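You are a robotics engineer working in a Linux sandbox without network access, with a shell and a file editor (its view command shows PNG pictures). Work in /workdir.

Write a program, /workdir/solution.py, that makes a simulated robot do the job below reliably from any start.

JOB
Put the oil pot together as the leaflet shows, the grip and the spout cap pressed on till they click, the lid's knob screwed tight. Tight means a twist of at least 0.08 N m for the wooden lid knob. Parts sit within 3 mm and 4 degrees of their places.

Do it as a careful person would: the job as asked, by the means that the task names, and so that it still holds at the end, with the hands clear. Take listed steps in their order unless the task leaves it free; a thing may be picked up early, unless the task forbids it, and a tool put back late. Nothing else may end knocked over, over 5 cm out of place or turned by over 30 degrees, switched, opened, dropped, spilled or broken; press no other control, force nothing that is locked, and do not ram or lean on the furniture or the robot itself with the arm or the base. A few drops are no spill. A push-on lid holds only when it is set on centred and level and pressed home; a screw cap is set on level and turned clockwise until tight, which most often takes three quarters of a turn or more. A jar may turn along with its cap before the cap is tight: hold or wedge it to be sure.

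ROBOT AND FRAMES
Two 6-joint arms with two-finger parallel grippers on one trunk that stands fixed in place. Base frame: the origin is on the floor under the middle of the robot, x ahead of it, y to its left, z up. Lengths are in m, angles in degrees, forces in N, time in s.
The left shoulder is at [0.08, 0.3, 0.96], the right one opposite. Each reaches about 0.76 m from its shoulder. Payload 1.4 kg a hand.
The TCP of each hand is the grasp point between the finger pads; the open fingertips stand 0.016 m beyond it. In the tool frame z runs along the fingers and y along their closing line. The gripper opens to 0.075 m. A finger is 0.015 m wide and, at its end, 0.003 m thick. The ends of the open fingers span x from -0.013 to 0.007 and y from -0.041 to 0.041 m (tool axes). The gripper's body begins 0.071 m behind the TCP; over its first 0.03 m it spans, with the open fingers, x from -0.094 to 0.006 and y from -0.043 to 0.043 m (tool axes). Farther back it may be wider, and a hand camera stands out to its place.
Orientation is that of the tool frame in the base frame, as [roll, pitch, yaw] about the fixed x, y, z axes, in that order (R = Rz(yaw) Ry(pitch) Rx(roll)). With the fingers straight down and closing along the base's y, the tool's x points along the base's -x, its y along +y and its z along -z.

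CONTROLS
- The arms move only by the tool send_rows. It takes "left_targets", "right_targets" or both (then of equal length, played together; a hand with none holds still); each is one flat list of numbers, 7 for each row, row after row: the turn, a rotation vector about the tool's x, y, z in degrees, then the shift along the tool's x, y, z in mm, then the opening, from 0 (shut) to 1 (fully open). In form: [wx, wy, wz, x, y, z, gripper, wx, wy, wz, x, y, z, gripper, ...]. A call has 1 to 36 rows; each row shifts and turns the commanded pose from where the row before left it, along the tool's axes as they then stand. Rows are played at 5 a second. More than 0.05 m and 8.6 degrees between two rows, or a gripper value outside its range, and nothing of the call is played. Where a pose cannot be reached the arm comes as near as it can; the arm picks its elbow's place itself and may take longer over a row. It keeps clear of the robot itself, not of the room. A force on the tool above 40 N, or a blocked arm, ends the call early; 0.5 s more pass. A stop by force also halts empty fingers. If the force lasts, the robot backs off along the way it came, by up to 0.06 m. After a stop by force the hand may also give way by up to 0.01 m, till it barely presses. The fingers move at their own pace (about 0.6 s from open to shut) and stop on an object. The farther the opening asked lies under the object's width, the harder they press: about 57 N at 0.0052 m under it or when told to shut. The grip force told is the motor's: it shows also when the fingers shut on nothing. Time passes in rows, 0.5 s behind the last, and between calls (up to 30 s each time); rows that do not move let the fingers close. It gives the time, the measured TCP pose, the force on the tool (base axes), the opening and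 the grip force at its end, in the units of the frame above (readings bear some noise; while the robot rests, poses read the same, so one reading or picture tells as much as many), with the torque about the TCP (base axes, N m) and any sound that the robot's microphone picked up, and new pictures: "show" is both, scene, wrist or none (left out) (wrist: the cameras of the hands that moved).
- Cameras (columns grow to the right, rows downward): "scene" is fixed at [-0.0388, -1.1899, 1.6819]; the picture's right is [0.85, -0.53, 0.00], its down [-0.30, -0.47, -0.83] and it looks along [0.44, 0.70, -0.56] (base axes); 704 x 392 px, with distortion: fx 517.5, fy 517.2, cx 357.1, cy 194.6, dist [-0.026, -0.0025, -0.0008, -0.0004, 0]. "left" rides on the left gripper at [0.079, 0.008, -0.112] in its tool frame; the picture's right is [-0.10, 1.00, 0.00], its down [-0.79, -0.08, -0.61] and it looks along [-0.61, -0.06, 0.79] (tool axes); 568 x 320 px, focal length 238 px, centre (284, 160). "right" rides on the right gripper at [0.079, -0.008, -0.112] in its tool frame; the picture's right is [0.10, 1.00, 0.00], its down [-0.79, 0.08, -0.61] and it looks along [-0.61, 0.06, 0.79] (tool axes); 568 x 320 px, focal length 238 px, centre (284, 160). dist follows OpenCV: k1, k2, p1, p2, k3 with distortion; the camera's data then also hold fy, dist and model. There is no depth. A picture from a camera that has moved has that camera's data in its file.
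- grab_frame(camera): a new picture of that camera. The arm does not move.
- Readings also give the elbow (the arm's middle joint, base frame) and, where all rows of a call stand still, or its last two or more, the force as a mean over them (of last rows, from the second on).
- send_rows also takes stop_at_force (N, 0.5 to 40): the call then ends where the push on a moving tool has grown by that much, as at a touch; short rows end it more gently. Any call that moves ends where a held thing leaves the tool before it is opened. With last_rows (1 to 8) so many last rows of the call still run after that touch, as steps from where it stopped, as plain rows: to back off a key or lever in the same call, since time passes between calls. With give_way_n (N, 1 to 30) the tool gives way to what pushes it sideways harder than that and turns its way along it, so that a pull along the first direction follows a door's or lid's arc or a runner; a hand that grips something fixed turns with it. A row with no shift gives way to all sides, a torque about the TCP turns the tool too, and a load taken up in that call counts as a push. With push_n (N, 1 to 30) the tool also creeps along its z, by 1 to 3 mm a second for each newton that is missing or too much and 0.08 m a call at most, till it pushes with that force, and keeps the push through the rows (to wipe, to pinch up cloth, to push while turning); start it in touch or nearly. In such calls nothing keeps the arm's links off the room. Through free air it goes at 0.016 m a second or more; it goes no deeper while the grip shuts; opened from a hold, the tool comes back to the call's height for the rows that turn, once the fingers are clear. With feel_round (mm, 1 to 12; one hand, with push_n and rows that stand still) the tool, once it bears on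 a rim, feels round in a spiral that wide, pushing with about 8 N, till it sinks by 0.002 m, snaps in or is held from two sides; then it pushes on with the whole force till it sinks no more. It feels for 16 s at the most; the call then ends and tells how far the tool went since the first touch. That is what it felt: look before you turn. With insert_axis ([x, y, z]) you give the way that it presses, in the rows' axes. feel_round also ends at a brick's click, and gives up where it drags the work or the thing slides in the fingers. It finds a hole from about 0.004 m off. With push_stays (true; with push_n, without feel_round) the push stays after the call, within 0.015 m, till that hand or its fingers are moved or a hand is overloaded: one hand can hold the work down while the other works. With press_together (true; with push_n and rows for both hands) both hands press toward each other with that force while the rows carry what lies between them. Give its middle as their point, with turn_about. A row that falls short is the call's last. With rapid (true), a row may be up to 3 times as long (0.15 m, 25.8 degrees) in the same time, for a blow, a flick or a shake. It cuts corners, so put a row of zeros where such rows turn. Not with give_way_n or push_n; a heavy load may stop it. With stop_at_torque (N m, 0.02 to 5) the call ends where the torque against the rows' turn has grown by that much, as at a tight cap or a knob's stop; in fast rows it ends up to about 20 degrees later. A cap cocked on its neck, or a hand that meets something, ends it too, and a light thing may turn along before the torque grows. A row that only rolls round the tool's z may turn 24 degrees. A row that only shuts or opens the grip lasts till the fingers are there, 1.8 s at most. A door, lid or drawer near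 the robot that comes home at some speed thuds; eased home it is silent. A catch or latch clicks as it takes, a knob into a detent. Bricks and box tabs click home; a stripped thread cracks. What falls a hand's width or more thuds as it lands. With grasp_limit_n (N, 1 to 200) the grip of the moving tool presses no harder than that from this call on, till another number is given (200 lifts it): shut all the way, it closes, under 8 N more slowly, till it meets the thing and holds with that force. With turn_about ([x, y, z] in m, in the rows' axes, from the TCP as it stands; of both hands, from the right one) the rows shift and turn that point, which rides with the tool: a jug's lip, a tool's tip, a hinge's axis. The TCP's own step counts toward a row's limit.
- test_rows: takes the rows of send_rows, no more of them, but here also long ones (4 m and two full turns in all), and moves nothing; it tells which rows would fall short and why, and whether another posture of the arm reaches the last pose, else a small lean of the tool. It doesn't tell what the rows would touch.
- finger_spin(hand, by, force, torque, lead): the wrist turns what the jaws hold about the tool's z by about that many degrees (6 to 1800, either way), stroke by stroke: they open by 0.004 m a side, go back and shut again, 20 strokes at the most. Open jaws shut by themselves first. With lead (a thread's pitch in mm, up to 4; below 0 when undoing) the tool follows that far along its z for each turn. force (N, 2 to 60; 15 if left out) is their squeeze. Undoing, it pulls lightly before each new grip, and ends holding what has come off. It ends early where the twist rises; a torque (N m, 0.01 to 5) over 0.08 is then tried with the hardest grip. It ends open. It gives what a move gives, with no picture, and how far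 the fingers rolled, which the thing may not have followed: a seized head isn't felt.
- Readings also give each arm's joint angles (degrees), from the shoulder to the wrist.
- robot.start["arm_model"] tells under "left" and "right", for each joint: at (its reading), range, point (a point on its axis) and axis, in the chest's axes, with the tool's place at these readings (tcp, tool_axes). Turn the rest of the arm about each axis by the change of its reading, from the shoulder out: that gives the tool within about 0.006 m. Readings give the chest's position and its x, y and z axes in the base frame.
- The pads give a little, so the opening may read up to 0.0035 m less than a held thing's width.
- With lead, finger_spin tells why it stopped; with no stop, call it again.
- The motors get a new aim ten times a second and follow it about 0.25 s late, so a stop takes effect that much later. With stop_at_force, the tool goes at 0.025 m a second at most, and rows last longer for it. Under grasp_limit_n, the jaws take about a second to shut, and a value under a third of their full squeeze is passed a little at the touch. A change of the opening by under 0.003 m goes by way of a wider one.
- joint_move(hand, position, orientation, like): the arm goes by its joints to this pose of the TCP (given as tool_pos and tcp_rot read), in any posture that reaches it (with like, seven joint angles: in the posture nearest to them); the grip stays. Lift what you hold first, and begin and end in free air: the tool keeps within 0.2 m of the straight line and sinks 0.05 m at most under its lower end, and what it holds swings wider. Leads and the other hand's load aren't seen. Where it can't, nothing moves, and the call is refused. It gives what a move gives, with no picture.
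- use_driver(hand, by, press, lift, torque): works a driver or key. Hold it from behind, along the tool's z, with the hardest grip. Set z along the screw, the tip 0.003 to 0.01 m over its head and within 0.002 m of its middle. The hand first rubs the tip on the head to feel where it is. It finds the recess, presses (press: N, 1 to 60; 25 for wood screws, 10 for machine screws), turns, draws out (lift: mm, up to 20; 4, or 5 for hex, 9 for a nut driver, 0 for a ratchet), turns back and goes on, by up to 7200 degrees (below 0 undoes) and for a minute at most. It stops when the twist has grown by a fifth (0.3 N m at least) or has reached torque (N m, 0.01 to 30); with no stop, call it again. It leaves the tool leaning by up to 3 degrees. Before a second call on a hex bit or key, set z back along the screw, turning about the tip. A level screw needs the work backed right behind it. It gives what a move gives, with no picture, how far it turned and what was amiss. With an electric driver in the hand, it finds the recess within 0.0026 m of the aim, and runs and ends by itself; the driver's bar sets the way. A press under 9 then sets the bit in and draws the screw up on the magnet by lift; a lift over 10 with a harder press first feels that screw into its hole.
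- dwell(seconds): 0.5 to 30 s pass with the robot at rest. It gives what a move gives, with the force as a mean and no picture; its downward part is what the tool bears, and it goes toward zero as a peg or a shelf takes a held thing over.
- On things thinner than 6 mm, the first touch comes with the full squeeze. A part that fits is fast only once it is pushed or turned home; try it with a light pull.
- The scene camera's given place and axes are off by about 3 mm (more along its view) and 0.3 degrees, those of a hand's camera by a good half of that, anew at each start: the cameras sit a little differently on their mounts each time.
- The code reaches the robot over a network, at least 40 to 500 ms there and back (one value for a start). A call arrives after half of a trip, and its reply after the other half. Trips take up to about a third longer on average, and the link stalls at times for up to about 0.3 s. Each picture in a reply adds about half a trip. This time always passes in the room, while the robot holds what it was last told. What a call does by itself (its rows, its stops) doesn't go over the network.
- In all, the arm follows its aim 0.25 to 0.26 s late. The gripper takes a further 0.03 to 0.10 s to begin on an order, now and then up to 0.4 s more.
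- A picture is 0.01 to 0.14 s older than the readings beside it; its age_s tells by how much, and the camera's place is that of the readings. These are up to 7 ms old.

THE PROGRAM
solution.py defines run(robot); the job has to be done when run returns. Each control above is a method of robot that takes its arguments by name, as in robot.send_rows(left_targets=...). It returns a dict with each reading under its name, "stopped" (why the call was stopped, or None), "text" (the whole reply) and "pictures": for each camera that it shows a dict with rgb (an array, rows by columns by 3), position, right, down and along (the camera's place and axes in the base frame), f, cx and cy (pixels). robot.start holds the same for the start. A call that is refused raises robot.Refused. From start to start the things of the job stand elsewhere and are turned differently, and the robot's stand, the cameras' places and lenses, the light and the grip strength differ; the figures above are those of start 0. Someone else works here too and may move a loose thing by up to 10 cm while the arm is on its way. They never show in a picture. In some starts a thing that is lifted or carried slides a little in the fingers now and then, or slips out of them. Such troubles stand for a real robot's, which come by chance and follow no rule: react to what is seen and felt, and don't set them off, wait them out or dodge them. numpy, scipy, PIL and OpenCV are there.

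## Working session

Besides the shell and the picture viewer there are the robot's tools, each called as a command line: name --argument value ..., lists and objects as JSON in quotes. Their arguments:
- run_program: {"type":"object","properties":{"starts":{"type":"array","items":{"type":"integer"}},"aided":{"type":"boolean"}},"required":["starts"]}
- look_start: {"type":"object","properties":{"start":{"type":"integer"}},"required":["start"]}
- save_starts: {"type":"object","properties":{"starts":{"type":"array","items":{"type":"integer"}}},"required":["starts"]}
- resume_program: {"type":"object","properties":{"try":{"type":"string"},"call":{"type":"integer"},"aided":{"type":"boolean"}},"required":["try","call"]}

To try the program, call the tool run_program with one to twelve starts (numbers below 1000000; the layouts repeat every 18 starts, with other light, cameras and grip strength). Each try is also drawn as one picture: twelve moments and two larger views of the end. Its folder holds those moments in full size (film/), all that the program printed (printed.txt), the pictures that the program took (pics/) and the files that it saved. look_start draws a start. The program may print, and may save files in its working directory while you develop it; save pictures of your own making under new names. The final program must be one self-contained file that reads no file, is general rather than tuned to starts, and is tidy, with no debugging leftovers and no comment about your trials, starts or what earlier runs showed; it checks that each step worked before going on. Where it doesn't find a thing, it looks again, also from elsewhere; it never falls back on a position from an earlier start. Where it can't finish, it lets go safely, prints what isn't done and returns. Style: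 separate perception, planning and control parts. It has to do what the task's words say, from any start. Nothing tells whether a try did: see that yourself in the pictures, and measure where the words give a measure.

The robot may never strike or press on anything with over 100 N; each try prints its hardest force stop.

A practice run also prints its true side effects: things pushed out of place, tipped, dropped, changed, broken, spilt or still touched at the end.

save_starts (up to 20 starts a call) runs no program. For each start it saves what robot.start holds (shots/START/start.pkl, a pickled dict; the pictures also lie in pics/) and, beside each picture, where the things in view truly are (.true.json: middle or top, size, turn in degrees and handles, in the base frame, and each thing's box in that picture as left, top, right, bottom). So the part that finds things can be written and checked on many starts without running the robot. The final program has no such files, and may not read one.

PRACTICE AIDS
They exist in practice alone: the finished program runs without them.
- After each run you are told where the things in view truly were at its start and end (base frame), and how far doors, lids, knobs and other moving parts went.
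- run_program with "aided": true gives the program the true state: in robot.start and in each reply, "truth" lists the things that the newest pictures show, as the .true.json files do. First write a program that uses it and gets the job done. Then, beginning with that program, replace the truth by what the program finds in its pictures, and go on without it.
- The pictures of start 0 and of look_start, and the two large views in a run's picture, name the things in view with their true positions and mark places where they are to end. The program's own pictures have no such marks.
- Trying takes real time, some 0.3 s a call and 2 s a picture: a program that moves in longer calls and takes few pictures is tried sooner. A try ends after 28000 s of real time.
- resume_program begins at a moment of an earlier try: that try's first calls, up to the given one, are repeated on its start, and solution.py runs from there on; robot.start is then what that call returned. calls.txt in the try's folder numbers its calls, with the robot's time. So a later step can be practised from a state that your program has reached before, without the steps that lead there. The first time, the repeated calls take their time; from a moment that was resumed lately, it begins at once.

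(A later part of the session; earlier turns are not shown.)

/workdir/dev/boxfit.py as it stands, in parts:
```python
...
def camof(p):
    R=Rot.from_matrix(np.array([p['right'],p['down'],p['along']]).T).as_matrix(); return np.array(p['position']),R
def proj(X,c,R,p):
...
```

```bash
cd /workdir && mkdir -p src && cat > src/a_geometry.py <<'EOF'
"""Assemble the strainer oil pot in the leaflet's order.

Geometry:   rigid transforms, the arms' kinematics and the shapes of the parts.
Perception: fits the shapes to picture edges; one filter holds the parts' poses and the arms' errors.
Planning:   chooses hands, grasps and paths that are in reach and clear of things.
Control:    moves the hands, and carries out and checks the steps of the job.
"""
import itertools
from collections import namedtuple

import cv2
import numpy as np
from scipy.ndimage import gaussian_filter1d, maximum_filter1d
from scipy.spatial.transform import Rotation

# ======================================================================================
# Geometry
# ======================================================================================

MM = 0.001
DEG = np.pi / 180
UP = np.array([0.0, 0.0, 1.0])
HANDS = ("left", "right")
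FULL_OPENING = 0.075
BOARD_TOP = 0.788


def skew(v):
    return np.array([[0.0, -v[2], v[1]], [v[2], 0.0, -v[0]], [-v[1], v[0], 0.0]])


def rotation(vector):
    return cv2.Rodrigues(np.asarray(vector, float))[0]


def rotation_vector(matrix):
    return Rotation.from_matrix(matrix).as_rotvec()


def frame(position=(0.0, 0.0, 0.0), axes=np.eye(3)):
    pose = np.eye(4)
    pose[:3, :3], pose[:3, 3] = axes, position
    return pose


def upright(position, yaw=0.0):
    return frame(position, rotation(UP * yaw))


def inverse(pose):
    return frame(-pose[:3, :3].T @ pose[:3, 3], pose[:3, :3].T)


def apply(pose, points):
    return np.asarray(points) @ pose[:3, :3].T + pose[:3, 3]


def step_to_pose(step):
    return frame(step[:3], rotation(step[3:]))


def pose_to_step(pose):
    return np.r_[pose[:3, 3], rotation_vector(pose[:3, :3])]


def adjoint(pose):
    """Carries a small shift and turn from the pose's own axes to those of its parent."""
    axes = pose[:3, :3]
    return np.block([[axes, skew(pose[:3, 3]) @ axes], [np.zeros((3, 3)), axes]])


def shifted(pose, shift):
    return frame(pose[:3, 3] + shift, pose[:3, :3])


def raised(pose, height):
    return shifted(pose, UP * height)


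def yaw_of(pose):
    return np.arctan2(pose[1, 0] - pose[0, 1], pose[0, 0] + pose[1, 1])


def tilt_of(pose):
    return np.arccos(np.clip(pose[2, 2], -1, 1))


def wrapped(angle):
    return (angle + np.pi) % (2 * np.pi) - np.pi


def length(vectors):
    return np.linalg.norm(vectors, axis=-1)


def other_hand(hand):
    return HANDS[1 - HANDS.index(hand)]


class Chain:
    """Forward and inverse kinematics of one arm, from the model that the robot gives."""

    JOINTS = [0, 1, 3, 4, 5, 6]

    def __init__(self, start, hand):
        model = start["arm_model"][hand]
        chest = frame(start["chest position"], np.transpose(start["chest axes"]))
        self.home = np.radians(model["at"])[self.JOINTS]
        self.limits = np.radians(model["range"])[self.JOINTS]
        self.limits[2, 0] = 18 * DEG  # the elbow stays short of straight
        self.points = apply(chest, model["point"])[self.JOINTS]
        axes = np.array(model["axis"])[self.JOINTS] @ chest[:3, :3].T
        self.axes = axes / length(axes)[:, None]
        tool = chest @ frame(model["tcp"], np.transpose(model["tool_axes"]))
        self.tool = step_to_pose(pose_to_step(tool))
        self.base = self.points[0]

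    def forward(self, joints):
        """The tool's pose, and each joint's twist in the base frame."""
        turn, shift = np.eye(3), np.zeros(3)
        points, axes = np.empty((6, 3)), np.empty((6, 3))
        for i in range(6):
            points[i], axes[i] = turn @ self.points[i] + shift, turn @ self.axes[i]
            turn = turn @ rotation(self.axes[i] * (joints[i] - self.home[i]))
            shift = points[i] - turn @ self.points[i]
        return frame(shift, turn) @ self.tool, np.vstack([np.cross(points, axes).T, axes.T])

    def bearing(self, point):
        return np.arctan2(point[1] - self.base[1], point[0] - self.base[0])

    def solve(self, pose, seed=None):
        """Joint angles that give this pose, or None."""
        if seed is None:
            seed = np.r_[self.bearing(pose[:3, 3]) * self.axes[0, 2], np.radians([25, 80, 50, 90, 0])]
        joints, last = seed, np.inf
        for _ in range(30):
            now, twists = self.forward(joints)
            turn = cv2.Rodrigues(pose[:3, :3] @ now[:3, :3].T)[0].ravel()
            error = np.r_[pose[:3, 3] - now[:3, 3], 0.2 * turn]
            if length(error) < 5e-5:
                return joints
            if length(error) > 0.97 * last:
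                break
            last = length(error)
            jacobian = np.vstack([twists[:3] - skew(now[:3, 3]) @ twists[3:], 0.2 * twists[3:]])
            step = np.linalg.solve(jacobian.T @ jacobian + 1e-5 * np.eye(6), jacobian.T @ error)
            joints = np.clip(joints + step * min(1, 0.5 / np.abs(step).max()), *self.limits.T)
        return None


BOARD, RED, WOOD, CREAM, STEEL, BLACK = range(6)


class Shape:
    """A part as turned profiles about upright axes, level plates and a thin red ring, given in mm.

    The part's origin is the middle of its foot. A profile is (x of its axis, corners); it runs
    outward along the bottom and back along the top, each corner being (radius, height, material
    of the face that ends there). A plate is (x from, x to, y from, y to, height).
    A ring is (radius, height, width).
    """

    def __init__(self, profiles, plates=(), ring=None):
        faces = [(x, a[0], a[1], b[0] - a[0], b[1] - a[1] or 0.05, b[2])
                 for x, corners in profiles for a, b in zip(corners, corners[1:])]
        self.x, self.r, self.z, self.dr, self.dz = np.array(faces)[:, :5].T * MM
        self.material = np.array(faces)[:, 5].astype(int)
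        self.plates = np.reshape(plates, (-1, 5)) * MM
        self.ring = None if ring is None else np.array(ring) * MM
        self.radius = self.r.max()
        self.height = (self.z + self.dz).max()
        self.extent = max((np.abs(self.x) + self.r).max(), np.abs(self.plates[:, :4]).max(initial=0) + MM)

    def cast(self, origin, rays):
        """How far along each ray it first meets the shape, and the material there."""
        depth, material = np.full(len(rays), np.inf), np.full(len(rays), BOARD)
        to_middle = UP * self.height / 2 - origin
        close = length(np.cross(rays, to_middle)) < length(rays) * np.hypot(self.extent, self.height / 2)
        if not close.any():
            return depth, material
        dx, dy, dz = rays[close].T[:, :, None]
        ox, oy, oz = origin[0] - self.x, origin[1], origin[2] - self.z
        slope = self.dr / self.dz
        radius = self.r + slope * oz
        a = dx * dx + dy * dy - (slope * dz) ** 2
        b = ox * dx + oy * dy - radius * slope * dz
        with np.errstate(invalid="ignore", divide="ignore"):
            root = np.sqrt(b * b - a * (ox * ox + oy * oy - radius * radius))
            t = np.stack([(-b - root) / a, (-b + root) / a])
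            along = (oz + t * dz) / self.dz
            t = np.where((t > 0) & (along >= 0) & (along <= 1), t, np.inf).min(0)
            flat = (self.plates[:, 4] - origin[2]) / dz
        px, py = origin[0] + flat * dx, origin[1] + flat * dy
        x0, x1, y0, y1 = self.plates[:, :4].T
        t = np.hstack([t, np.where((flat > 0) & (px > x0) & (px < x1) & (py > y0) & (py < y1), flat, np.inf)])
        depth[close] = t.min(1)
        material[close] = np.r_[self.material, [STEEL] * len(self.plates)][t.argmin(1)]
        return depth, np.where(np.isfinite(depth), material, BOARD)

    def outline(self, eye, spacing):
        """Points and tangents of all that may show as an edge from the eye, and which lie on the ring."""
        normal = np.stack([self.dz, -self.dr]) / np.hypot(self.dr, self.dz)
        pieces = []

        def circle(x, r, z):
            angle = np.linspace(0, 2 * np.pi, max(8, int(2 * np.pi * r / spacing)), endpoint=False)
            out = np.c_[np.cos(angle), np.sin(angle), 0 * angle]
            return r * out + [x, 0, z], out

        def line(a, b):
            count = int(round(length(b - a) / spacing))
            share = (np.arange(count)[:, None] + 0.5) / max(count, 1)
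            pieces.append((a + share * (b - a), np.tile((b - a) / length(b - a), (count, 1))))

        for i, (x, r, z) in enumerate(zip(self.x, self.r, self.z)):
            if r > 0:
                points, out = circle(x, r, z)
                outward, upward = ((eye - points) * out).sum(1), eye[2] - z
                before, after = (normal[0, k] * outward + normal[1, k] * upward > 0 for k in (i - 1, i))
                marked = self.material[i] != self.material[i - 1] or normal[:, i] @ normal[:, i - 1] < 0.85
                keep = (before != after) | (before & marked)
                pieces.append((points[keep], np.cross(UP, out[keep])))
            if abs(normal[0, i]) > 0.05:
                cosine = (r - normal[1, i] * (eye[2] - z) / normal[0, i]) / np.hypot(eye[0] - x, eye[1])
                for side in (-1, 1) if abs(cosine) < 1 else ():
                    angle = np.arctan2(eye[1], eye[0] - x) + side * np.arccos(cosine)
                    out = np.array([np.cos(angle), np.sin(angle), 0])
                    line(r * out + [x, 0, z], (r + self.dr[i]) * out + [x, 0, z + self.dz[i]])
        for x0, x1, y0, y1, z in self.plates:
            corners = np.array([[x0, y0, z], [x1, y0, z], [x1, y1, z], [x0, y1, z]])
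            for k in range(4):
                line(corners[k - 1], corners[k])
        plain = sum(len(piece[0]) for piece in pieces)
        if self.ring is not None:
            points, out = circle(0, *self.ring[:2])
            pieces.append((points, np.cross(UP, out)))
        points, tangents = (np.vstack(column) for column in zip(*pieces))
        return points, tangents, np.arange(len(points)) >= plain


def profile(material, *corners, x=0):
    return x, [(corner + (material,))[:3] for corner in corners]


EOF
cat > src/b_shapes.py <<'EOF'
SHAPES = {
    "pot": Shape([profile(CREAM, (0, 0), (55, 0), (57, 2), (57, 99), (55.5, 99), (55.5, 3), (0, 3)),
                  profile(STEEL, (0, 0), (7, 0), (7, 16), (14, 16), (14, 22), (5, 22), (5, 61), (4, 62), (0, 62), x=95),
                  profile(CREAM, (0, 60), (7, 60), (7, 85), (11, 85), (11, 88), (7, 88), (7, 99), (6, 100),
                          (4.8, 100), (0, 100, BLACK), x=-84)],
                 plates=[(57, 90, -8, 8, 21)], ring=(56.5, 99, 3)),
    "cup": Shape([profile(RED, (0, 0), (31.5, 0), (31.5, 30), (53.5, 30), (53.5, 54), (60, 54), (60, 56), (53.5, 56),
                          (53.5, 78), (51.5, 78), (51.5, 32), (29.5, 32), (29.5, 3), (0, 3))]),
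    "lid": Shape([profile(CREAM, (0, 0), (44, 0), (44, 8), (55, 8), (55, 10), (11, 17), (11, 25, STEEL), (3, 25, STEEL),
                          (3, 35, STEEL), (0, 35, STEEL))], ring=(55.3, 9, 2)),
    "strainer": Shape([profile(STEEL, (0, 0), (31, 0), (48, 23.5), (55.5, 23.5), (55.5, 25), (47, 25), (30, 2), (0, 2))],
                      plates=[(-11, 11, -82.5, -54, 25)]),
    "cartridge": Shape([profile(CREAM, (0, 0), (26, 0), (28, 2), (28, 7), (28, 33, BLACK), (28, 39), (26.5, 42), (0, 42))]),
    "grip": Shape([profile(WOOD, (0, 0), (13.7, 0), (13.7, 60), (9, 66), (0, 66))]),
    "knob": Shape([profile(WOOD, (0, 0), (11, 0), (11, 13), (16.8, 13), (16.8, 22), (12.5, 26), (0, 26))]),
    "cap": Shape([profile(RED, (0, 0), (10.8, 0), (10.8, 16.5), (9.5, 18), (0, 18))]),
}

EOF
cat > src/c_vision.py <<'EOF'
# ======================================================================================
# Perception: pictures and edge fitting
# ======================================================================================

# log(red / green) of each material; shadows hardly change it.
HUE = np.array([-0.45, 1.2, 0.55, 0.03, 0.0, 0.0])

# Convex pieces of a finger in tool axes (mm), y counting outward from its pad.
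FINGER = [np.array(piece) * MM for piece in (
    [(4, 0, 17), (-5, 0, 17), (4, 3, 17), (-5, 3, 17), (7, 0, -25), (-32, 0, -25), (6, 12, -25), (-32, 12, -25)],
    [(7, 0, -25), (-32, 0, -25), (6, 12, -25), (-32, 12, -25), (7, 0, -72), (-85, 0, -72), (6, 21, -72), (-85, 21, -72)],
)]
PALM = np.array(list(itertools.product((-94, 2), (-46, 46), (-66, -125)))) * MM

Edges = namedtuple("Edges", "points pixels normals sides ring scale")
Fit = namedtuple("Fit", "pose information gradient share count")


def hue(colours):
    return np.log((colours[..., 0] + 6) / (colours[..., 1] + 6))


def lightness(colours):
    return np.log(colours.mean(-1) + 10)


def hand_pieces(opening):
    return [PALM] + [(piece + [0, opening / 2, 0]) * [1, side, 1] for piece in FINGER for side in (-1, 1)]


class View:
    """One picture with its lens, and what the hands hide of it."""

    def __init__(self, camera, picture, readings):
        self.camera, self.readings = camera, readings
        self.rgb = np.asarray(picture["rgb"], np.float32)
        self.size = np.array(self.rgb.shape[1::-1])
        self.focal = np.array([picture["f"], picture.get("fy", picture["f"])])
        self.centre = np.array([picture["cx"], picture["cy"]]) - 0.5
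        self.distortion = picture.get("dist")
        axes = np.column_stack([picture["right"], picture["down"], picture["along"]])
        self.told_pose = step_to_pose(pose_to_step(frame(picture["position"], axes)))
        self.hidden = np.zeros(self.rgb.shape[:2], np.uint8)

    def project(self, points):
        """Pixels of points given in the camera's axes."""
        xy = points[..., :2] / np.maximum(points[..., 2:], 0.005)
        if self.distortion is not None:
            k1, k2, p1, p2, k3 = self.distortion
            xy = np.clip(xy, -1.8, 1.8)
            x, y, r2 = xy[..., 0], xy[..., 1], (xy ** 2).sum(-1)
            bounded = np.minimum(r2, 3.0)
            gain = 1 + bounded * (k1 + bounded * (k2 + bounded * k3))
            xy = np.stack([x * gain + 2 * p1 * x * y + p2 * (r2 + 2 * x * x),
                           y * gain + 2 * p2 * x * y + p1 * (r2 + 2 * y * y)], -1)
        return xy * self.focal + self.centre

    def hide(self, pieces):
        """Marks what the convex pieces (camera's axes) cover."""
        self.hidden[:] = 0
        for piece in pieces:
            if (piece[:, 2] > 0.02).sum() > 3:
                pixels = self.project(piece[piece[:, 2] > 0.02])
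                cv2.fillConvexPoly(self.hidden, cv2.convexHull(np.round(pixels).astype(np.int32)), 1)
        self.hidden = cv2.dilate(self.hidden, np.ones((5, 5), np.uint8))

    def shows(self, pixels):
        inside = ((pixels > 2) & (pixels < self.size - 3)).all(-1)
        index = np.clip(np.round(pixels), 0, self.size - 1).astype(int)
        return inside & (self.hidden[index[..., 1], index[..., 0]] == 0)

    def colours(self, pixels):
        """Colours at a two-dimensional array of pixels."""
        return cv2.remap(self.rgb, pixels.astype(np.float32), None, cv2.INTER_LINEAR, borderMode=cv2.BORDER_REPLICATE)


def cast_all(placed, rays):
    """Depth and material of the nearest of the (shape, pose in the camera) along each ray."""
    hits = [shape.cast(inverse(pose)[:3, 3], rays @ pose[:3, :3]) for shape, pose in placed]
    depth, material = (np.array(column) for column in zip(*hits))
    return depth.min(0), material[depth.argmin(0), np.arange(len(rays))]


def visible_edges(view, shape, pose, others, spacing=2.5):
    """The edges that the shape shows at this pose in the camera, with the materials on their two sides."""
    pixel = max(pose[2, 3], 0.08) / view.focal[0]
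    points, tangents, ring = shape.outline(inverse(pose)[:3, 3], spacing * pixel)
    seen, tangents = apply(pose, points), tangents @ pose[:3, :3].T
    across = np.cross(tangents, seen)
    across /= length(across)[:, None]
    depth, material = cast_all([(shape, pose)] + others, np.vstack([seen - 1e-4 * across, seen + 1e-4 * across]))
    before = ((1 - depth.reshape(2, -1)) * length(seen)).max(0)
    keep = (before < np.where(ring, 6, 4.5) * MM) & (seen[:, 2] > 0.04)
    pixels = view.project(seen)
    along = view.project(seen + 1e-4 * tangents) - pixels
    sideways = (view.project(seen + 1e-4 * across) - pixels) / 1e-4
    normals = along[:, ::-1] * [1, -1] / (length(along)[:, None] + 1e-12)
    scale = (normals * sideways).sum(1)
    edges = Edges(points, pixels, normals * np.sign(scale)[:, None], material.reshape(2, -1).T, ring, np.abs(scale))
    return select(edges, keep)


def select(edges, keep):
    return Edges(*(column[keep] for column in edges))


def expected_steps(edges):
    """Signs of the steps in hue and in lightness across each edge, 0 where they are not known."""
    change = HUE[edges.sides[:, 1]] - HUE[edges.sides[:, 0]]
    dark, light = edges.sides == BLACK, edges.sides == CREAM
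    return (np.sign(change) * (np.abs(change) > 0.2) * ~edges.ring,
            (dark[:, 0] & light[:, 1]) * 1.0 - (dark[:, 1] & light[:, 0]))


def is_telling(edges):
    hue_sign, light_sign = expected_steps(edges)
    return (hue_sign != 0) | (light_sign != 0) | edges.ring


def edge_strength(edges, before, middle, after):
    """From 0 to 1, how well the colours across each edge (edges by trials by 3) match what it should show."""
    hue_sign, light_sign = (sign[:, None] for sign in expected_steps(edges))
    hue_before, hue_after = hue(before), hue(after)
    light_step = lightness(after) - lightness(before)
    warm = HUE[edges.sides].max(1)[:, None]
    warm_seen = np.maximum(hue_before, hue_after)
    by_hue = np.clip(hue_sign * (hue_after - hue_before) / (0.16 + 0.2 * warm) - 0.3, 0, 1)
    by_hue *= np.where(warm > 0.2, warm_seen > 0.1 * warm, np.abs(warm_seen) < 0.28)
    by_light = np.clip(light_sign * light_step / 0.4 - 0.3, 0, 1)
    by_shade = np.clip(np.abs(light_step) / 0.25 - 0.25, 0, 0.7)
    by_ring = np.clip((hue(middle) - np.maximum(hue_before, hue_after)) / 0.06 - 0.2, 0, 1) * (hue(middle) > 0.02)
    return np.where(edges.ring[:, None], by_ring, np.where(hue_sign, by_hue, np.where(light_sign, by_light, by_shade)))


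def edge_candidates(view, shape, edges, reach):
    """Offsets (px) along each edge's normal at which the picture has such an edge, and their strengths."""
    pad = 10
    offsets = np.arange(-2 * reach - pad, 2 * reach + pad + 1) / 2
    across = edges.pixels[:, None] + offsets[:, None] * edges.normals[:, None]
    along = (edges.normals[:, ::-1] * [1, -1])[:, None]
    colours = sum(view.colours(across + k * along) for k in (-1, 0, 1)) / 3
    slopes = gaussian_filter1d(colours, 1.3, axis=1, order=1)
    colours = gaussian_filter1d(colours, 0.7, axis=1)
    rows, columns = np.arange(len(across))[:, None], np.arange(pad - 1, len(offsets) - pad + 1)
    response = length(slopes)[:, columns]
    half = np.zeros((len(across), 1), int)
    if edges.ring.any():
        half[edges.ring, 0] = np.clip(np.round(edges.scale[edges.ring] * shape.ring[2]), 2, 5)
        redder = slopes[..., 0] - slopes[..., 1]
        both = np.sqrt(np.maximum(redder[rows, columns - half], 0) * np.maximum(-redder[rows, columns + half], 0))
        response = np.where(edges.ring[:, None], both, response)
    left, middle, right = response[:, :-2], response[:, 1:-1], response[:, 2:]
    peak = (middle > left) & (middle >= right)
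    columns = columns[1:-1]
    strength = edge_strength(edges, colours[rows, columns - half - 3], colours[:, columns], colours[rows, columns + half + 3])
    return offsets[columns] + peak * 0.25 * (right - left) / np.maximum(2 * middle - left - right, 1e-6), strength * peak


def pose_jacobian(view, pose, edges):
    """How each edge moves along its normal (px) with a shift and turn of the part in its own axes."""
    seen = apply(pose, edges.points)
    slope = np.stack([((view.project(seen + 1e-5 * axis) - edges.pixels) * edges.normals).sum(1)
                      for axis in pose[:3, :3].T], 1) / 1e-5
    return np.hstack([slope, np.cross(edges.points, slope)])


def best_shift(edges, strength, reach):
    """Each edge's offset (px) under the shift of the whole outline that meets most candidates."""
    grid = np.array(list(itertools.product(np.arange(-reach, reach + 1), repeat=2)))
    grid = grid[length(grid) <= reach]
    telling = is_telling(edges)
    spread = gaussian_filter1d(maximum_filter1d(strength[telling], 5, axis=1), 1.5, axis=1)
    index = np.round(2 * (edges.normals[telling] @ grid.T + reach)).astype(int)
    score = np.take_along_axis(spread, index, 1).sum(0) * (1 - 0.15 * length(grid) / reach)
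    return edges.normals @ grid[score.argmax()]


def fit_shape(view, shape, guess, covariance, others, reach):
    """Fits the shape's pose in the camera to the picture, starting within reach (px) of the guess."""
    prior = np.zeros((7, 7))
    prior[:6, :6], prior[6, 6] = np.linalg.inv(covariance), 1 / 0.2 ** 2  # the last is the outline's bleed, px
    pose = guess
    for stage, widths in enumerate(((3.0, 2.5, 2.0, 1.5), (1.5, 1.1, 0.8), (0.8, 0.7, 0.7))):
        edges = visible_edges(view, shape, pose, others)
        edges = select(edges, view.shows(edges.pixels))
        telling = is_telling(edges)
        if telling.sum() < 8:
            return None
        offsets, strength = edge_candidates(view, shape, edges, reach + 3 if stage == 0 else 5)
        jacobian = np.c_[pose_jacobian(view, pose, edges), expected_steps(edges)[0]]
        to_guess = np.r_[pose_to_step(inverse(pose) @ guess), 0]
        expected = best_shift(edges, strength[:, 6:-6], reach) if stage == 0 else np.zeros(len(telling))
        trust = np.where(edges.ring, 2.0, np.where(telling, 1.0, 0.5 * (stage > 0))) / 0.7 ** 2
        for width in widths:
            liking = strength * np.exp(-0.5 * ((offsets - expected[:, None]) / width) ** 2)
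            found = offsets[np.arange(len(offsets)), liking.argmax(1)]
            weighted = jacobian.T * liking.max(1) * trust / max(1.0, width ** 2)
            information, gradient = weighted @ jacobian, weighted @ found
            step = np.linalg.solve(information + prior, gradient + prior @ to_guess)
            expected = jacobian @ step
        pose = pose @ step_to_pose(step[:6])
    met = telling & (liking.max(1) > 0.25)
    gradient = gradient - information[:, :6] @ step[:6]
    bleed = information[:6, 6] / (information[6, 6] + prior[6, 6])
    return Fit(pose, information[:6, :6] - np.outer(bleed, information[6, :6]), gradient[:6] - bleed * gradient[6],
               met.sum() / telling.sum(), met.sum())


EOF
cat > src/d_filter.py <<'EOF'
# ======================================================================================
# Perception: where the hands, the cameras and the parts truly are
# ======================================================================================

Reading = namedtuple("Reading", "pose joints opening force")


def read_hand(reply, hand):
    axes = Rotation.from_euler("xyz", reply[hand + "_tcp_rot"], degrees=True).as_matrix()
    return Reading(frame(reply[hand + "_tool_pos"], axes), np.radians(reply[hand + "_joint angles"])[Chain.JOINTS],
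                   reply[hand + "_gripper_width"], np.array(reply.get(hand + "_mean force", reply[hand + "_force"])))


def spread(level, height, tilt, yaw):
    """Standard deviations of a pose, from mm and degrees."""
    return np.array([level * MM, level * MM, height * MM, tilt * DEG, tilt * DEG, yaw * DEG])


class Estimate:
    """A Kalman filter over the arms' joint errors, the cameras' mounts and the poses of the parts.

    A part's pose is kept relative to its carrier: the room (None), a hand or another part.
    """

    PLAY = np.array([0.12, 0.08, 0.08, 0.15, 0.2, 0.2]) * DEG

    def __init__(self, chains):
        self.chains = chains
        blocks = {"scene": spread(3, 6, 0.35, 0.35)}
        for hand in HANDS:
            blocks[hand, "offset"] = np.array([2.0, 1.5, 1.5, 2.5, 2.0, 2.0]) * DEG
            blocks[hand, "sag"] = np.full(3, 2.5 * DEG)
            blocks[hand, "play"] = self.PLAY
            blocks[hand] = spread(2, 2.5, 0.25, 0.25)
        blocks.update({name: spread(1, 1, 1, 1) for name in SHAPES})
        ends = np.cumsum([len(block) for block in blocks.values()])
        self.at = {key: slice(end - len(block), end) for (key, block), end in zip(blocks.items(), ends)}
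        self.mean = np.zeros(ends[-1])
        self.covariance = np.diag(np.concatenate(list(blocks.values())) ** 2)
        self.readings, self.local, self.carrier = {}, {}, {}

    def note(self, reply):
        """Takes up new readings; the play of the joints is forgotten as they move."""
        readings = {hand: read_hand(reply, hand) for hand in HANDS}
        for hand, before in self.readings.items():
            kept = np.exp(-0.02 - np.abs(readings[hand].joints - before.joints).max() / (6 * DEG))
            self.fade((hand, "play"), kept, self.PLAY * np.sqrt(1 - kept ** 2))
        self.readings = readings

    def fade(self, key, kept, deviation):
        at = self.at[key]
        self.mean[at] *= kept
        self.covariance[at] *= kept
        self.covariance[:, at] *= kept
        self.covariance[at, at] += np.diag(deviation ** 2) if deviation.ndim == 1 else deviation @ deviation.T

    def place(self, name, carrier, local, deviation):
        """Starts the part's pose afresh."""
        self.carrier[name], self.local[name] = carrier, local
        self.fade(name, 0.0, deviation)

    def loosen(self, name, deviation):
        self.fade(name, 1.0, deviation)

    def forget(self, name):
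        self.local.pop(name, None)
        self.carrier.pop(name, None)

    def hand_over(self, name, carrier):
        """The part stays where it is but from now on rides with this carrier."""
        local, twists = self.relative(self.locate(carrier), self.locate(name))
        change = np.eye(len(self.mean))
        change[self.at[name]] = twists
        self.covariance = change @ self.covariance @ change.T
        self.carrier[name], self.local[name] = carrier, local

    def joint_errors(self, hand, joints):
        """True minus read angles, and the levers by which gravity bends the three pitch joints."""
        pose, twists = self.chains[hand].forward(joints)
        levers = (skew(pose[:3, 3]) @ twists[3:] - twists[:3])[2, 1:4]
        errors = self.mean[self.at[hand, "offset"]] + self.mean[self.at[hand, "play"]]
        errors[1:4] += self.mean[self.at[hand, "sag"]] * levers
        return pose, errors, levers

    def correction(self, hand, joints):
        """What turns the hand's read pose into the true one, and its twists by the filter's state."""
        read, errors, levers = self.joint_errors(hand, joints)
        true, by_joint = self.chains[hand].forward(joints + errors)
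        twists = np.zeros((6, len(self.mean)))
        twists[:, self.at[hand, "offset"]] = twists[:, self.at[hand, "play"]] = by_joint
        twists[:, self.at[hand, "sag"]] = by_joint[:, 1:4] * levers
        return true @ inverse(read), twists

    def locate(self, name, readings=None):
        """Pose of a hand or part (None: the room) in the base frame, and its twists by the state."""
        if name is None:
            return np.eye(4), np.zeros((6, len(self.mean)))
        if name in HANDS:
            reading = (readings or self.readings)[name]
            change, twists = self.correction(name, reading.joints)
            return change @ reading.pose, twists
        pose, twists = self.locate(self.carrier[name], readings)
        return self.adjusted(name, pose @ self.local[name], twists)

    def locate_camera(self, view):
        hand = view.camera
        change, twists = self.correction(hand, view.readings[hand].joints) if hand in HANDS else self.locate(None)
        return self.adjusted(view.camera, change @ view.told_pose, twists)

    def adjusted(self, key, pose, twists):
        pose = pose @ step_to_pose(self.mean[self.at[key]])
        twists[:, self.at[key]] = adjoint(pose)
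        return pose, twists

    @staticmethod
    def relative(viewer, thing):
        return inverse(viewer[0]) @ thing[0], adjoint(inverse(thing[0])) @ (thing[1] - viewer[1])

    def in_view(self, view, name):
        return self.relative(self.locate_camera(view), self.locate(name, view.readings))

    def pose(self, name):
        return self.locate(name)[0]

    def fuse(self, view, name, fit, gate):
        """Takes up a fit, unless it is more surprising (chi square) than the gate. Tells whether it did."""
        floor = np.diag(spread(1, 1, 0, 0) * length(fit.pose[:3, 3]) * 0.8 + spread(0, 0, 0.15, 0.1)) ** 2
        damping = np.linalg.inv(np.eye(6) + fit.information @ floor)
        information, gradient = damping @ fit.information, damping @ fit.gradient
        before = self.mean
        for _ in range(3):
            pose, twists = self.in_view(view, name)
            residual = gradient - information @ (pose_to_step(inverse(fit.pose) @ pose) + twists @ (before - self.mean))
            shared = self.covariance @ twists.T
            gain = np.linalg.inv(np.eye(6) + information @ twists @ shared)
            pull = gain @ residual
            self.mean = before + shared @ pull
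        self.surprise = pull @ twists @ shared @ pull
        if self.surprise > gate:
            self.mean = before
            return False
        self.covariance = self.covariance - shared @ gain @ information @ shared.T
        self.covariance = (self.covariance + self.covariance.T) / 2
        for part in self.local:
            self.local[part] = self.local[part] @ step_to_pose(self.mean[self.at[part]])
            self.mean[self.at[part]] = 0
        return True


EOF
cat > dev/off.py <<'EOF'
import sys,pickle,glob,time,os
for f in sorted(glob.glob('/workdir/src/[a-z]_*.py')): exec(compile(open(f).read(),f,'exec'))
np.set_printoptions(suppress=True,linewidth=200,precision=2)
TN={'pot':'oil pot','cup':'filter cup','lid':'oil pot lid','strainer':'mesh strainer','cartridge':'charcoal cartridge','grip':'wooden grip','knob':'wooden lid knob','cap':'spout cap'}
def truepose(n,th):
    T=upright(th['centre'][:2]+[th['foot_top_z'][0]],th['yaw']*DEG)
    return T@frame({'pot':[-0.007,0,0],'strainer':[0,0.0135,0]}.get(n,[0,0,0]))
def load(run): return pickle.load(open(f'/workdir/runs/{run}/log.pkl','rb'))
def truths(L):
    T={}
    for r in L:
        for th in r.get('truth') or []: T.setdefault(th['name'],th)
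    return {n:truepose(n,T[t]) for n,t in TN.items() if t in T}
def overlay(view,placed,S=3,cands=False):
    im=cv2.resize(view.rgb.astype(np.uint8),None,fx=S,fy=S,interpolation=cv2.INTER_CUBIC)
    cs,_=cv2.findContours(cv2.resize(view.hidden,None,fx=S,fy=S,interpolation=cv2.INTER_NEAREST),cv2.RETR_LIST,cv2.CHAIN_APPROX_SIMPLE); cv2.drawContours(im,cs,-1,(0,120,255),1)
    for i,(sh,T) in enumerate(placed):
        if T[2,3]<0.03: continue
        e=visible_edges(view,sh,T,placed[:i]+placed[i+1:]); e=select(e,view.shows(e.pixels))
        for p,t,g in zip(e.pixels,is_telling(e),e.ring):
            cv2.circle(im,tuple(np.round(((p+.5)*S-.5)*16).astype(int)),14,(0,255,255) if g else (255,255,0) if t else (80,80,255),-1,cv2.LINE_AA,4)
    return im
def save(ims,out,cols=1):
    h=max(i.shape[0] for i in ims);w=max(i.shape[1] for i in ims); W=np.zeros((h*((len(ims)+cols-1)//cols),w*cols,3),np.uint8)
    for k,i in enumerate(ims): W[k//cols*h:k//cols*h+i.shape[0],k%cols*w:k%cols*w+i.shape[1]]=i
    cv2.imwrite('/workdir/pics/'+out,W[...,::-1])
EOF
cat > dev/t1.py <<'EOF'
exec(open('/workdir/dev/off.py').read())
def track(run,verbose=True):
    L=load(run); TP=truths(L); E=Estimate({h:Chain(L[0],h) for h in HANDS}); out=[]
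    for n,T in TP.items(): E.place(n,None,T,spread(1,0.2,0.1,1))
    for i,r in enumerate(L):
        if 'left_tool_pos' in r: E.note(r)
        for c,p in (r.get('pictures') or {}).items():
            if i==0 and c!='scene': continue
            v=View(c,p,E.readings); msg=''
            C=inverse(E.locate_camera(v)[0]); v.hide([apply(C@E.pose(h),pc) for h in HANDS for pc in hand_pieces(E.readings[h].opening)])
            fits={}
            for n in ('cup','pot','strainer','cartridge','grip','knob','cap','lid'):
                T,G=E.in_view(v,n); cov=G@E.covariance@G.T
                if T[2,3]<0.05 or (c!='scene' and length(T[:3,3])>0.5): continue
                reach=int(np.clip(3*np.sqrt(np.trace(cov[:3,:3]))*v.focal[0]/T[2,3]+3,4,40))
                f=fit_shape(v,SHAPES[n],T,cov*4+np.diag(spread(1,1,0.5,0.5)**2),[(SHAPES[m],E.in_view(v,m)[0]) for m in TP if m!=n],reach)
                if f is None: continue
                ok=f.share>0.5 and f.count>15 and E.fuse(v,n,f,60)
                if f.share>0.5 and f.count>15: fits[n]=f
                msg+=f" {n}:{f.share:.2f}/{f.count}"+(f"/{E.surprise:.0f}" if ok else '!')
            if verbose: print(i,c[0],msg)
            out.append((i,v,{n:E.in_view(v,n)[0] for n in TP},fits))
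    for h in HANDS: print(h,E.mean[E.at[h,'offset']]/DEG,E.mean[E.at[h,'sag']]/DEG,E.mean[E.at[h]]/spread(1,1,1,1))
    print({n:(pose_to_step(inverse(TP[n])@E.pose(n))/spread(1,1,1,1))[[0,1,2,5]].round(1).tolist() for n in TP})
    return out
if __name__=='__main__':
    t=time.time(); out=track(sys.argv[1]); print(time.time()-t)
    ids=[int(a) for a in sys.argv[2:]]
    save([overlay(v,[(SHAPES[n],T) for n,T in P.items()])[::-1,::-1][300:] for i,v,P,f in out if i in ids],'a.png')
EOF
export OMP_NUM_THREADS=1; python3 dev/t1.py 004_start5 7 23 41
```

```text
0 s  cup:0.85/57/11 pot:0.77/139/24 strainer:1.00/63/2 cartridge:0.85/57/1 grip:0.81/30/0 knob:0.92/12! cap:0.89/16/1 lid:0.46/56!
2 l  cup:0.88/111/4 cap:0.94/33/4 lid:0.40/81!
4 r  strainer:0.85/73/1 cartridge:0.85/101/0 grip:1.00/20/0 knob:1.00/31/1
5 s  cup:0.87/59/4 pot:0.76/137/3 strainer:1.00/72/0 cartridge:0.83/57/0 grip:0.81/30/0 knob:0.96/22/0 cap:0.89/16/0 lid:0.43/52!
6 r  pot:0.20/9! strainer:1.00/130/0 knob:1.00/39/1
7 r  pot:0.63/141/12 strainer:1.00/127/1 cartridge:1.00/22/1 grip:1.00/53/2 knob:1.00/41/1
8 r  cup:0.77/50/3 pot:0.64/150/15 strainer:1.00/88/3 grip:0.97/31/2 cap:1.00/8!
9 r  pot:0.29/9! strainer:1.00/127/3 knob:0.96/44/0
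10 r  strainer:0.88/165/1 knob:1.00/67/1
11 r  strainer:0.40/65! knob:0.98/88/3
13 r  pot:0.65/118/3 strainer:0.89/99/1 cartridge:0.93/96/0 grip:0.98/79/1 knob:1.00/47/0 cap:1.00/32/3
14 r  cup:0.79/33/1 pot:0.61/77/1 strainer:0.82/73/2 cartridge:0.83/134/1 grip:0.98/94/0 knob:1.00/61/0
15 r  pot:0.33/55! strainer:0.55/77/5 cartridge:0.81/190/5 grip:0.89/97/8 knob:0.98/63/1
17 r  cup:0.93/13! pot:0.63/162/6 strainer:0.98/117/5
18 r  pot:0.47/103! strainer:1.00/202/1 knob:0.86/72/2
19 r  pot:0.27/86! strainer:0.77/191/4 knob:1.00/58/3
21 r  cup:0.76/71/6 pot:0.54/157/9 cap:1.00/39/0 lid:0.43/63!
22 r  cup:0.67/57/3 pot:0.62/180/3 cap:1.00/41/1 lid:0.52/72/15
23 r  cup:0.66/82/3 pot:0.53/176/10 cap:1.00/51/1 lid:0.46/56!
24 r  cup:0.56/67/7 pot:0.44/177! strainer:0.72/38/11
25 r  cup:0.87/76/4 pot:0.52/173/20 cap:1.00/33/1
27 r  cup:0.77/43/4 pot:0.62/159/3 strainer:0.84/90/3 grip:0.98/82/1 cap:1.00/26/1
28 r  pot:0.79/79/2 strainer:0.83/104/7 cartridge:1.00/49/2 grip:0.98/89/2
29 r  cup:0.84/53/4 pot:0.58/169/7 strainer:0.63/75/7 grip:0.86/101/0 cap:1.00/30/1
31 r  strainer:0.84/73/1 cartridge:0.84/103/0 grip:0.95/18/1 knob:1.00/31/0
32 l  cup:0.65/62/2 lid:0.42/59!
33 l  cup:0.70/69/3 pot:0.77/167! grip:0.90/19/17 cap:0.97/31/3 lid:0.23/34!
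34 l  cup:0.67/58/20 pot:0.64/141! grip:0.91/29/32 cap:0.96/25/1
35 l  cup:0.92/105/1 pot:0.64/76/32 cap:1.00/42/14 lid:0.34/66!
36 l  cup:0.77/91/5 pot:0.38/13! cap:1.00/53/2 lid:0.47/160!
37 l  cup:0.60/95/20 pot:0.47/25! cap:0.92/33/7 lid:0.30/109!
39 l  cup:0.76/95/12 pot:0.73/182!
40 l  cup:0.70/103/11 pot:0.72/141!
41 l  cup:0.70/128/23 pot:0.63/190/51
43 l  pot:0.60/149/8 strainer:0.89/78/5 cartridge:0.59/90/6 knob:0.97/31/0
44 l  pot:0.53/141/9 strainer:0.82/47/6 cartridge:0.57/91/5 grip:0.90/46/2 knob:1.00/35/1
45 l  pot:0.51/151/4 strainer:0.74/45/0 cartridge:0.59/93/2 grip:0.97/33/2 knob:0.71/25/0
46 l  pot:0.63/177/2 strainer:0.84/36/2 cartridge:0.59/71/4 grip:0.94/91/2 knob:0.59/16/0
47 l  cup:0.50/37! pot:0.47/221! strainer:0.74/96/4
49 l  cup:0.72/86/9 pot:0.62/79/7 grip:0.90/54/4 cap:1.00/39/4 lid:0.45/30!
50 l  cup:0.57/33/13 pot:0.91/20/2 cartridge:0.78/51/10 grip:0.84/66/0 cap:1.00/51/7 lid:0.59/94/5
51 l  cup:0.37/62! pot:0.35/18! cartridge:0.33/23! grip:0.86/66/14 cap:1.00/63/10 lid:0.60/98/16
53 l  cup:0.84/106/7 cap:0.94/33/4 lid:0.40/81!
left [-1.3  -1.52 -1.57  2.8  -1.55  0.35] [ 3.76  4.08 -0.22] [ 1.02  0.29  5.68  0.39 -0.18 -0.25]
right [ 0.64 -0.9   0.77 -0.9   1.38 -0.02] [ 2.03 -0.81  1.04] [-0.31  0.62  1.64  0.04 -0.07 -0.04]
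{'pot': [0.1, -0.0, 0.2, -0.5], 'cup': [-1.4, 0.5, 0.1, 0.0], 'lid': [-1.7, 0.8, -0.1, 0.0], 'strainer': [-0.4, 0.2, -0.7, 0.1], 'cartridge': [0.5, -1.2, 0.2, 0.0], 'grip': [0.6, 1.1, 0.2, 0.0], 'knob': [1.4, -1.2, 0.2, -0.0], 'cap': [-0.4, -1.0, -0.2, 0.0]}
4.2171471118927
```

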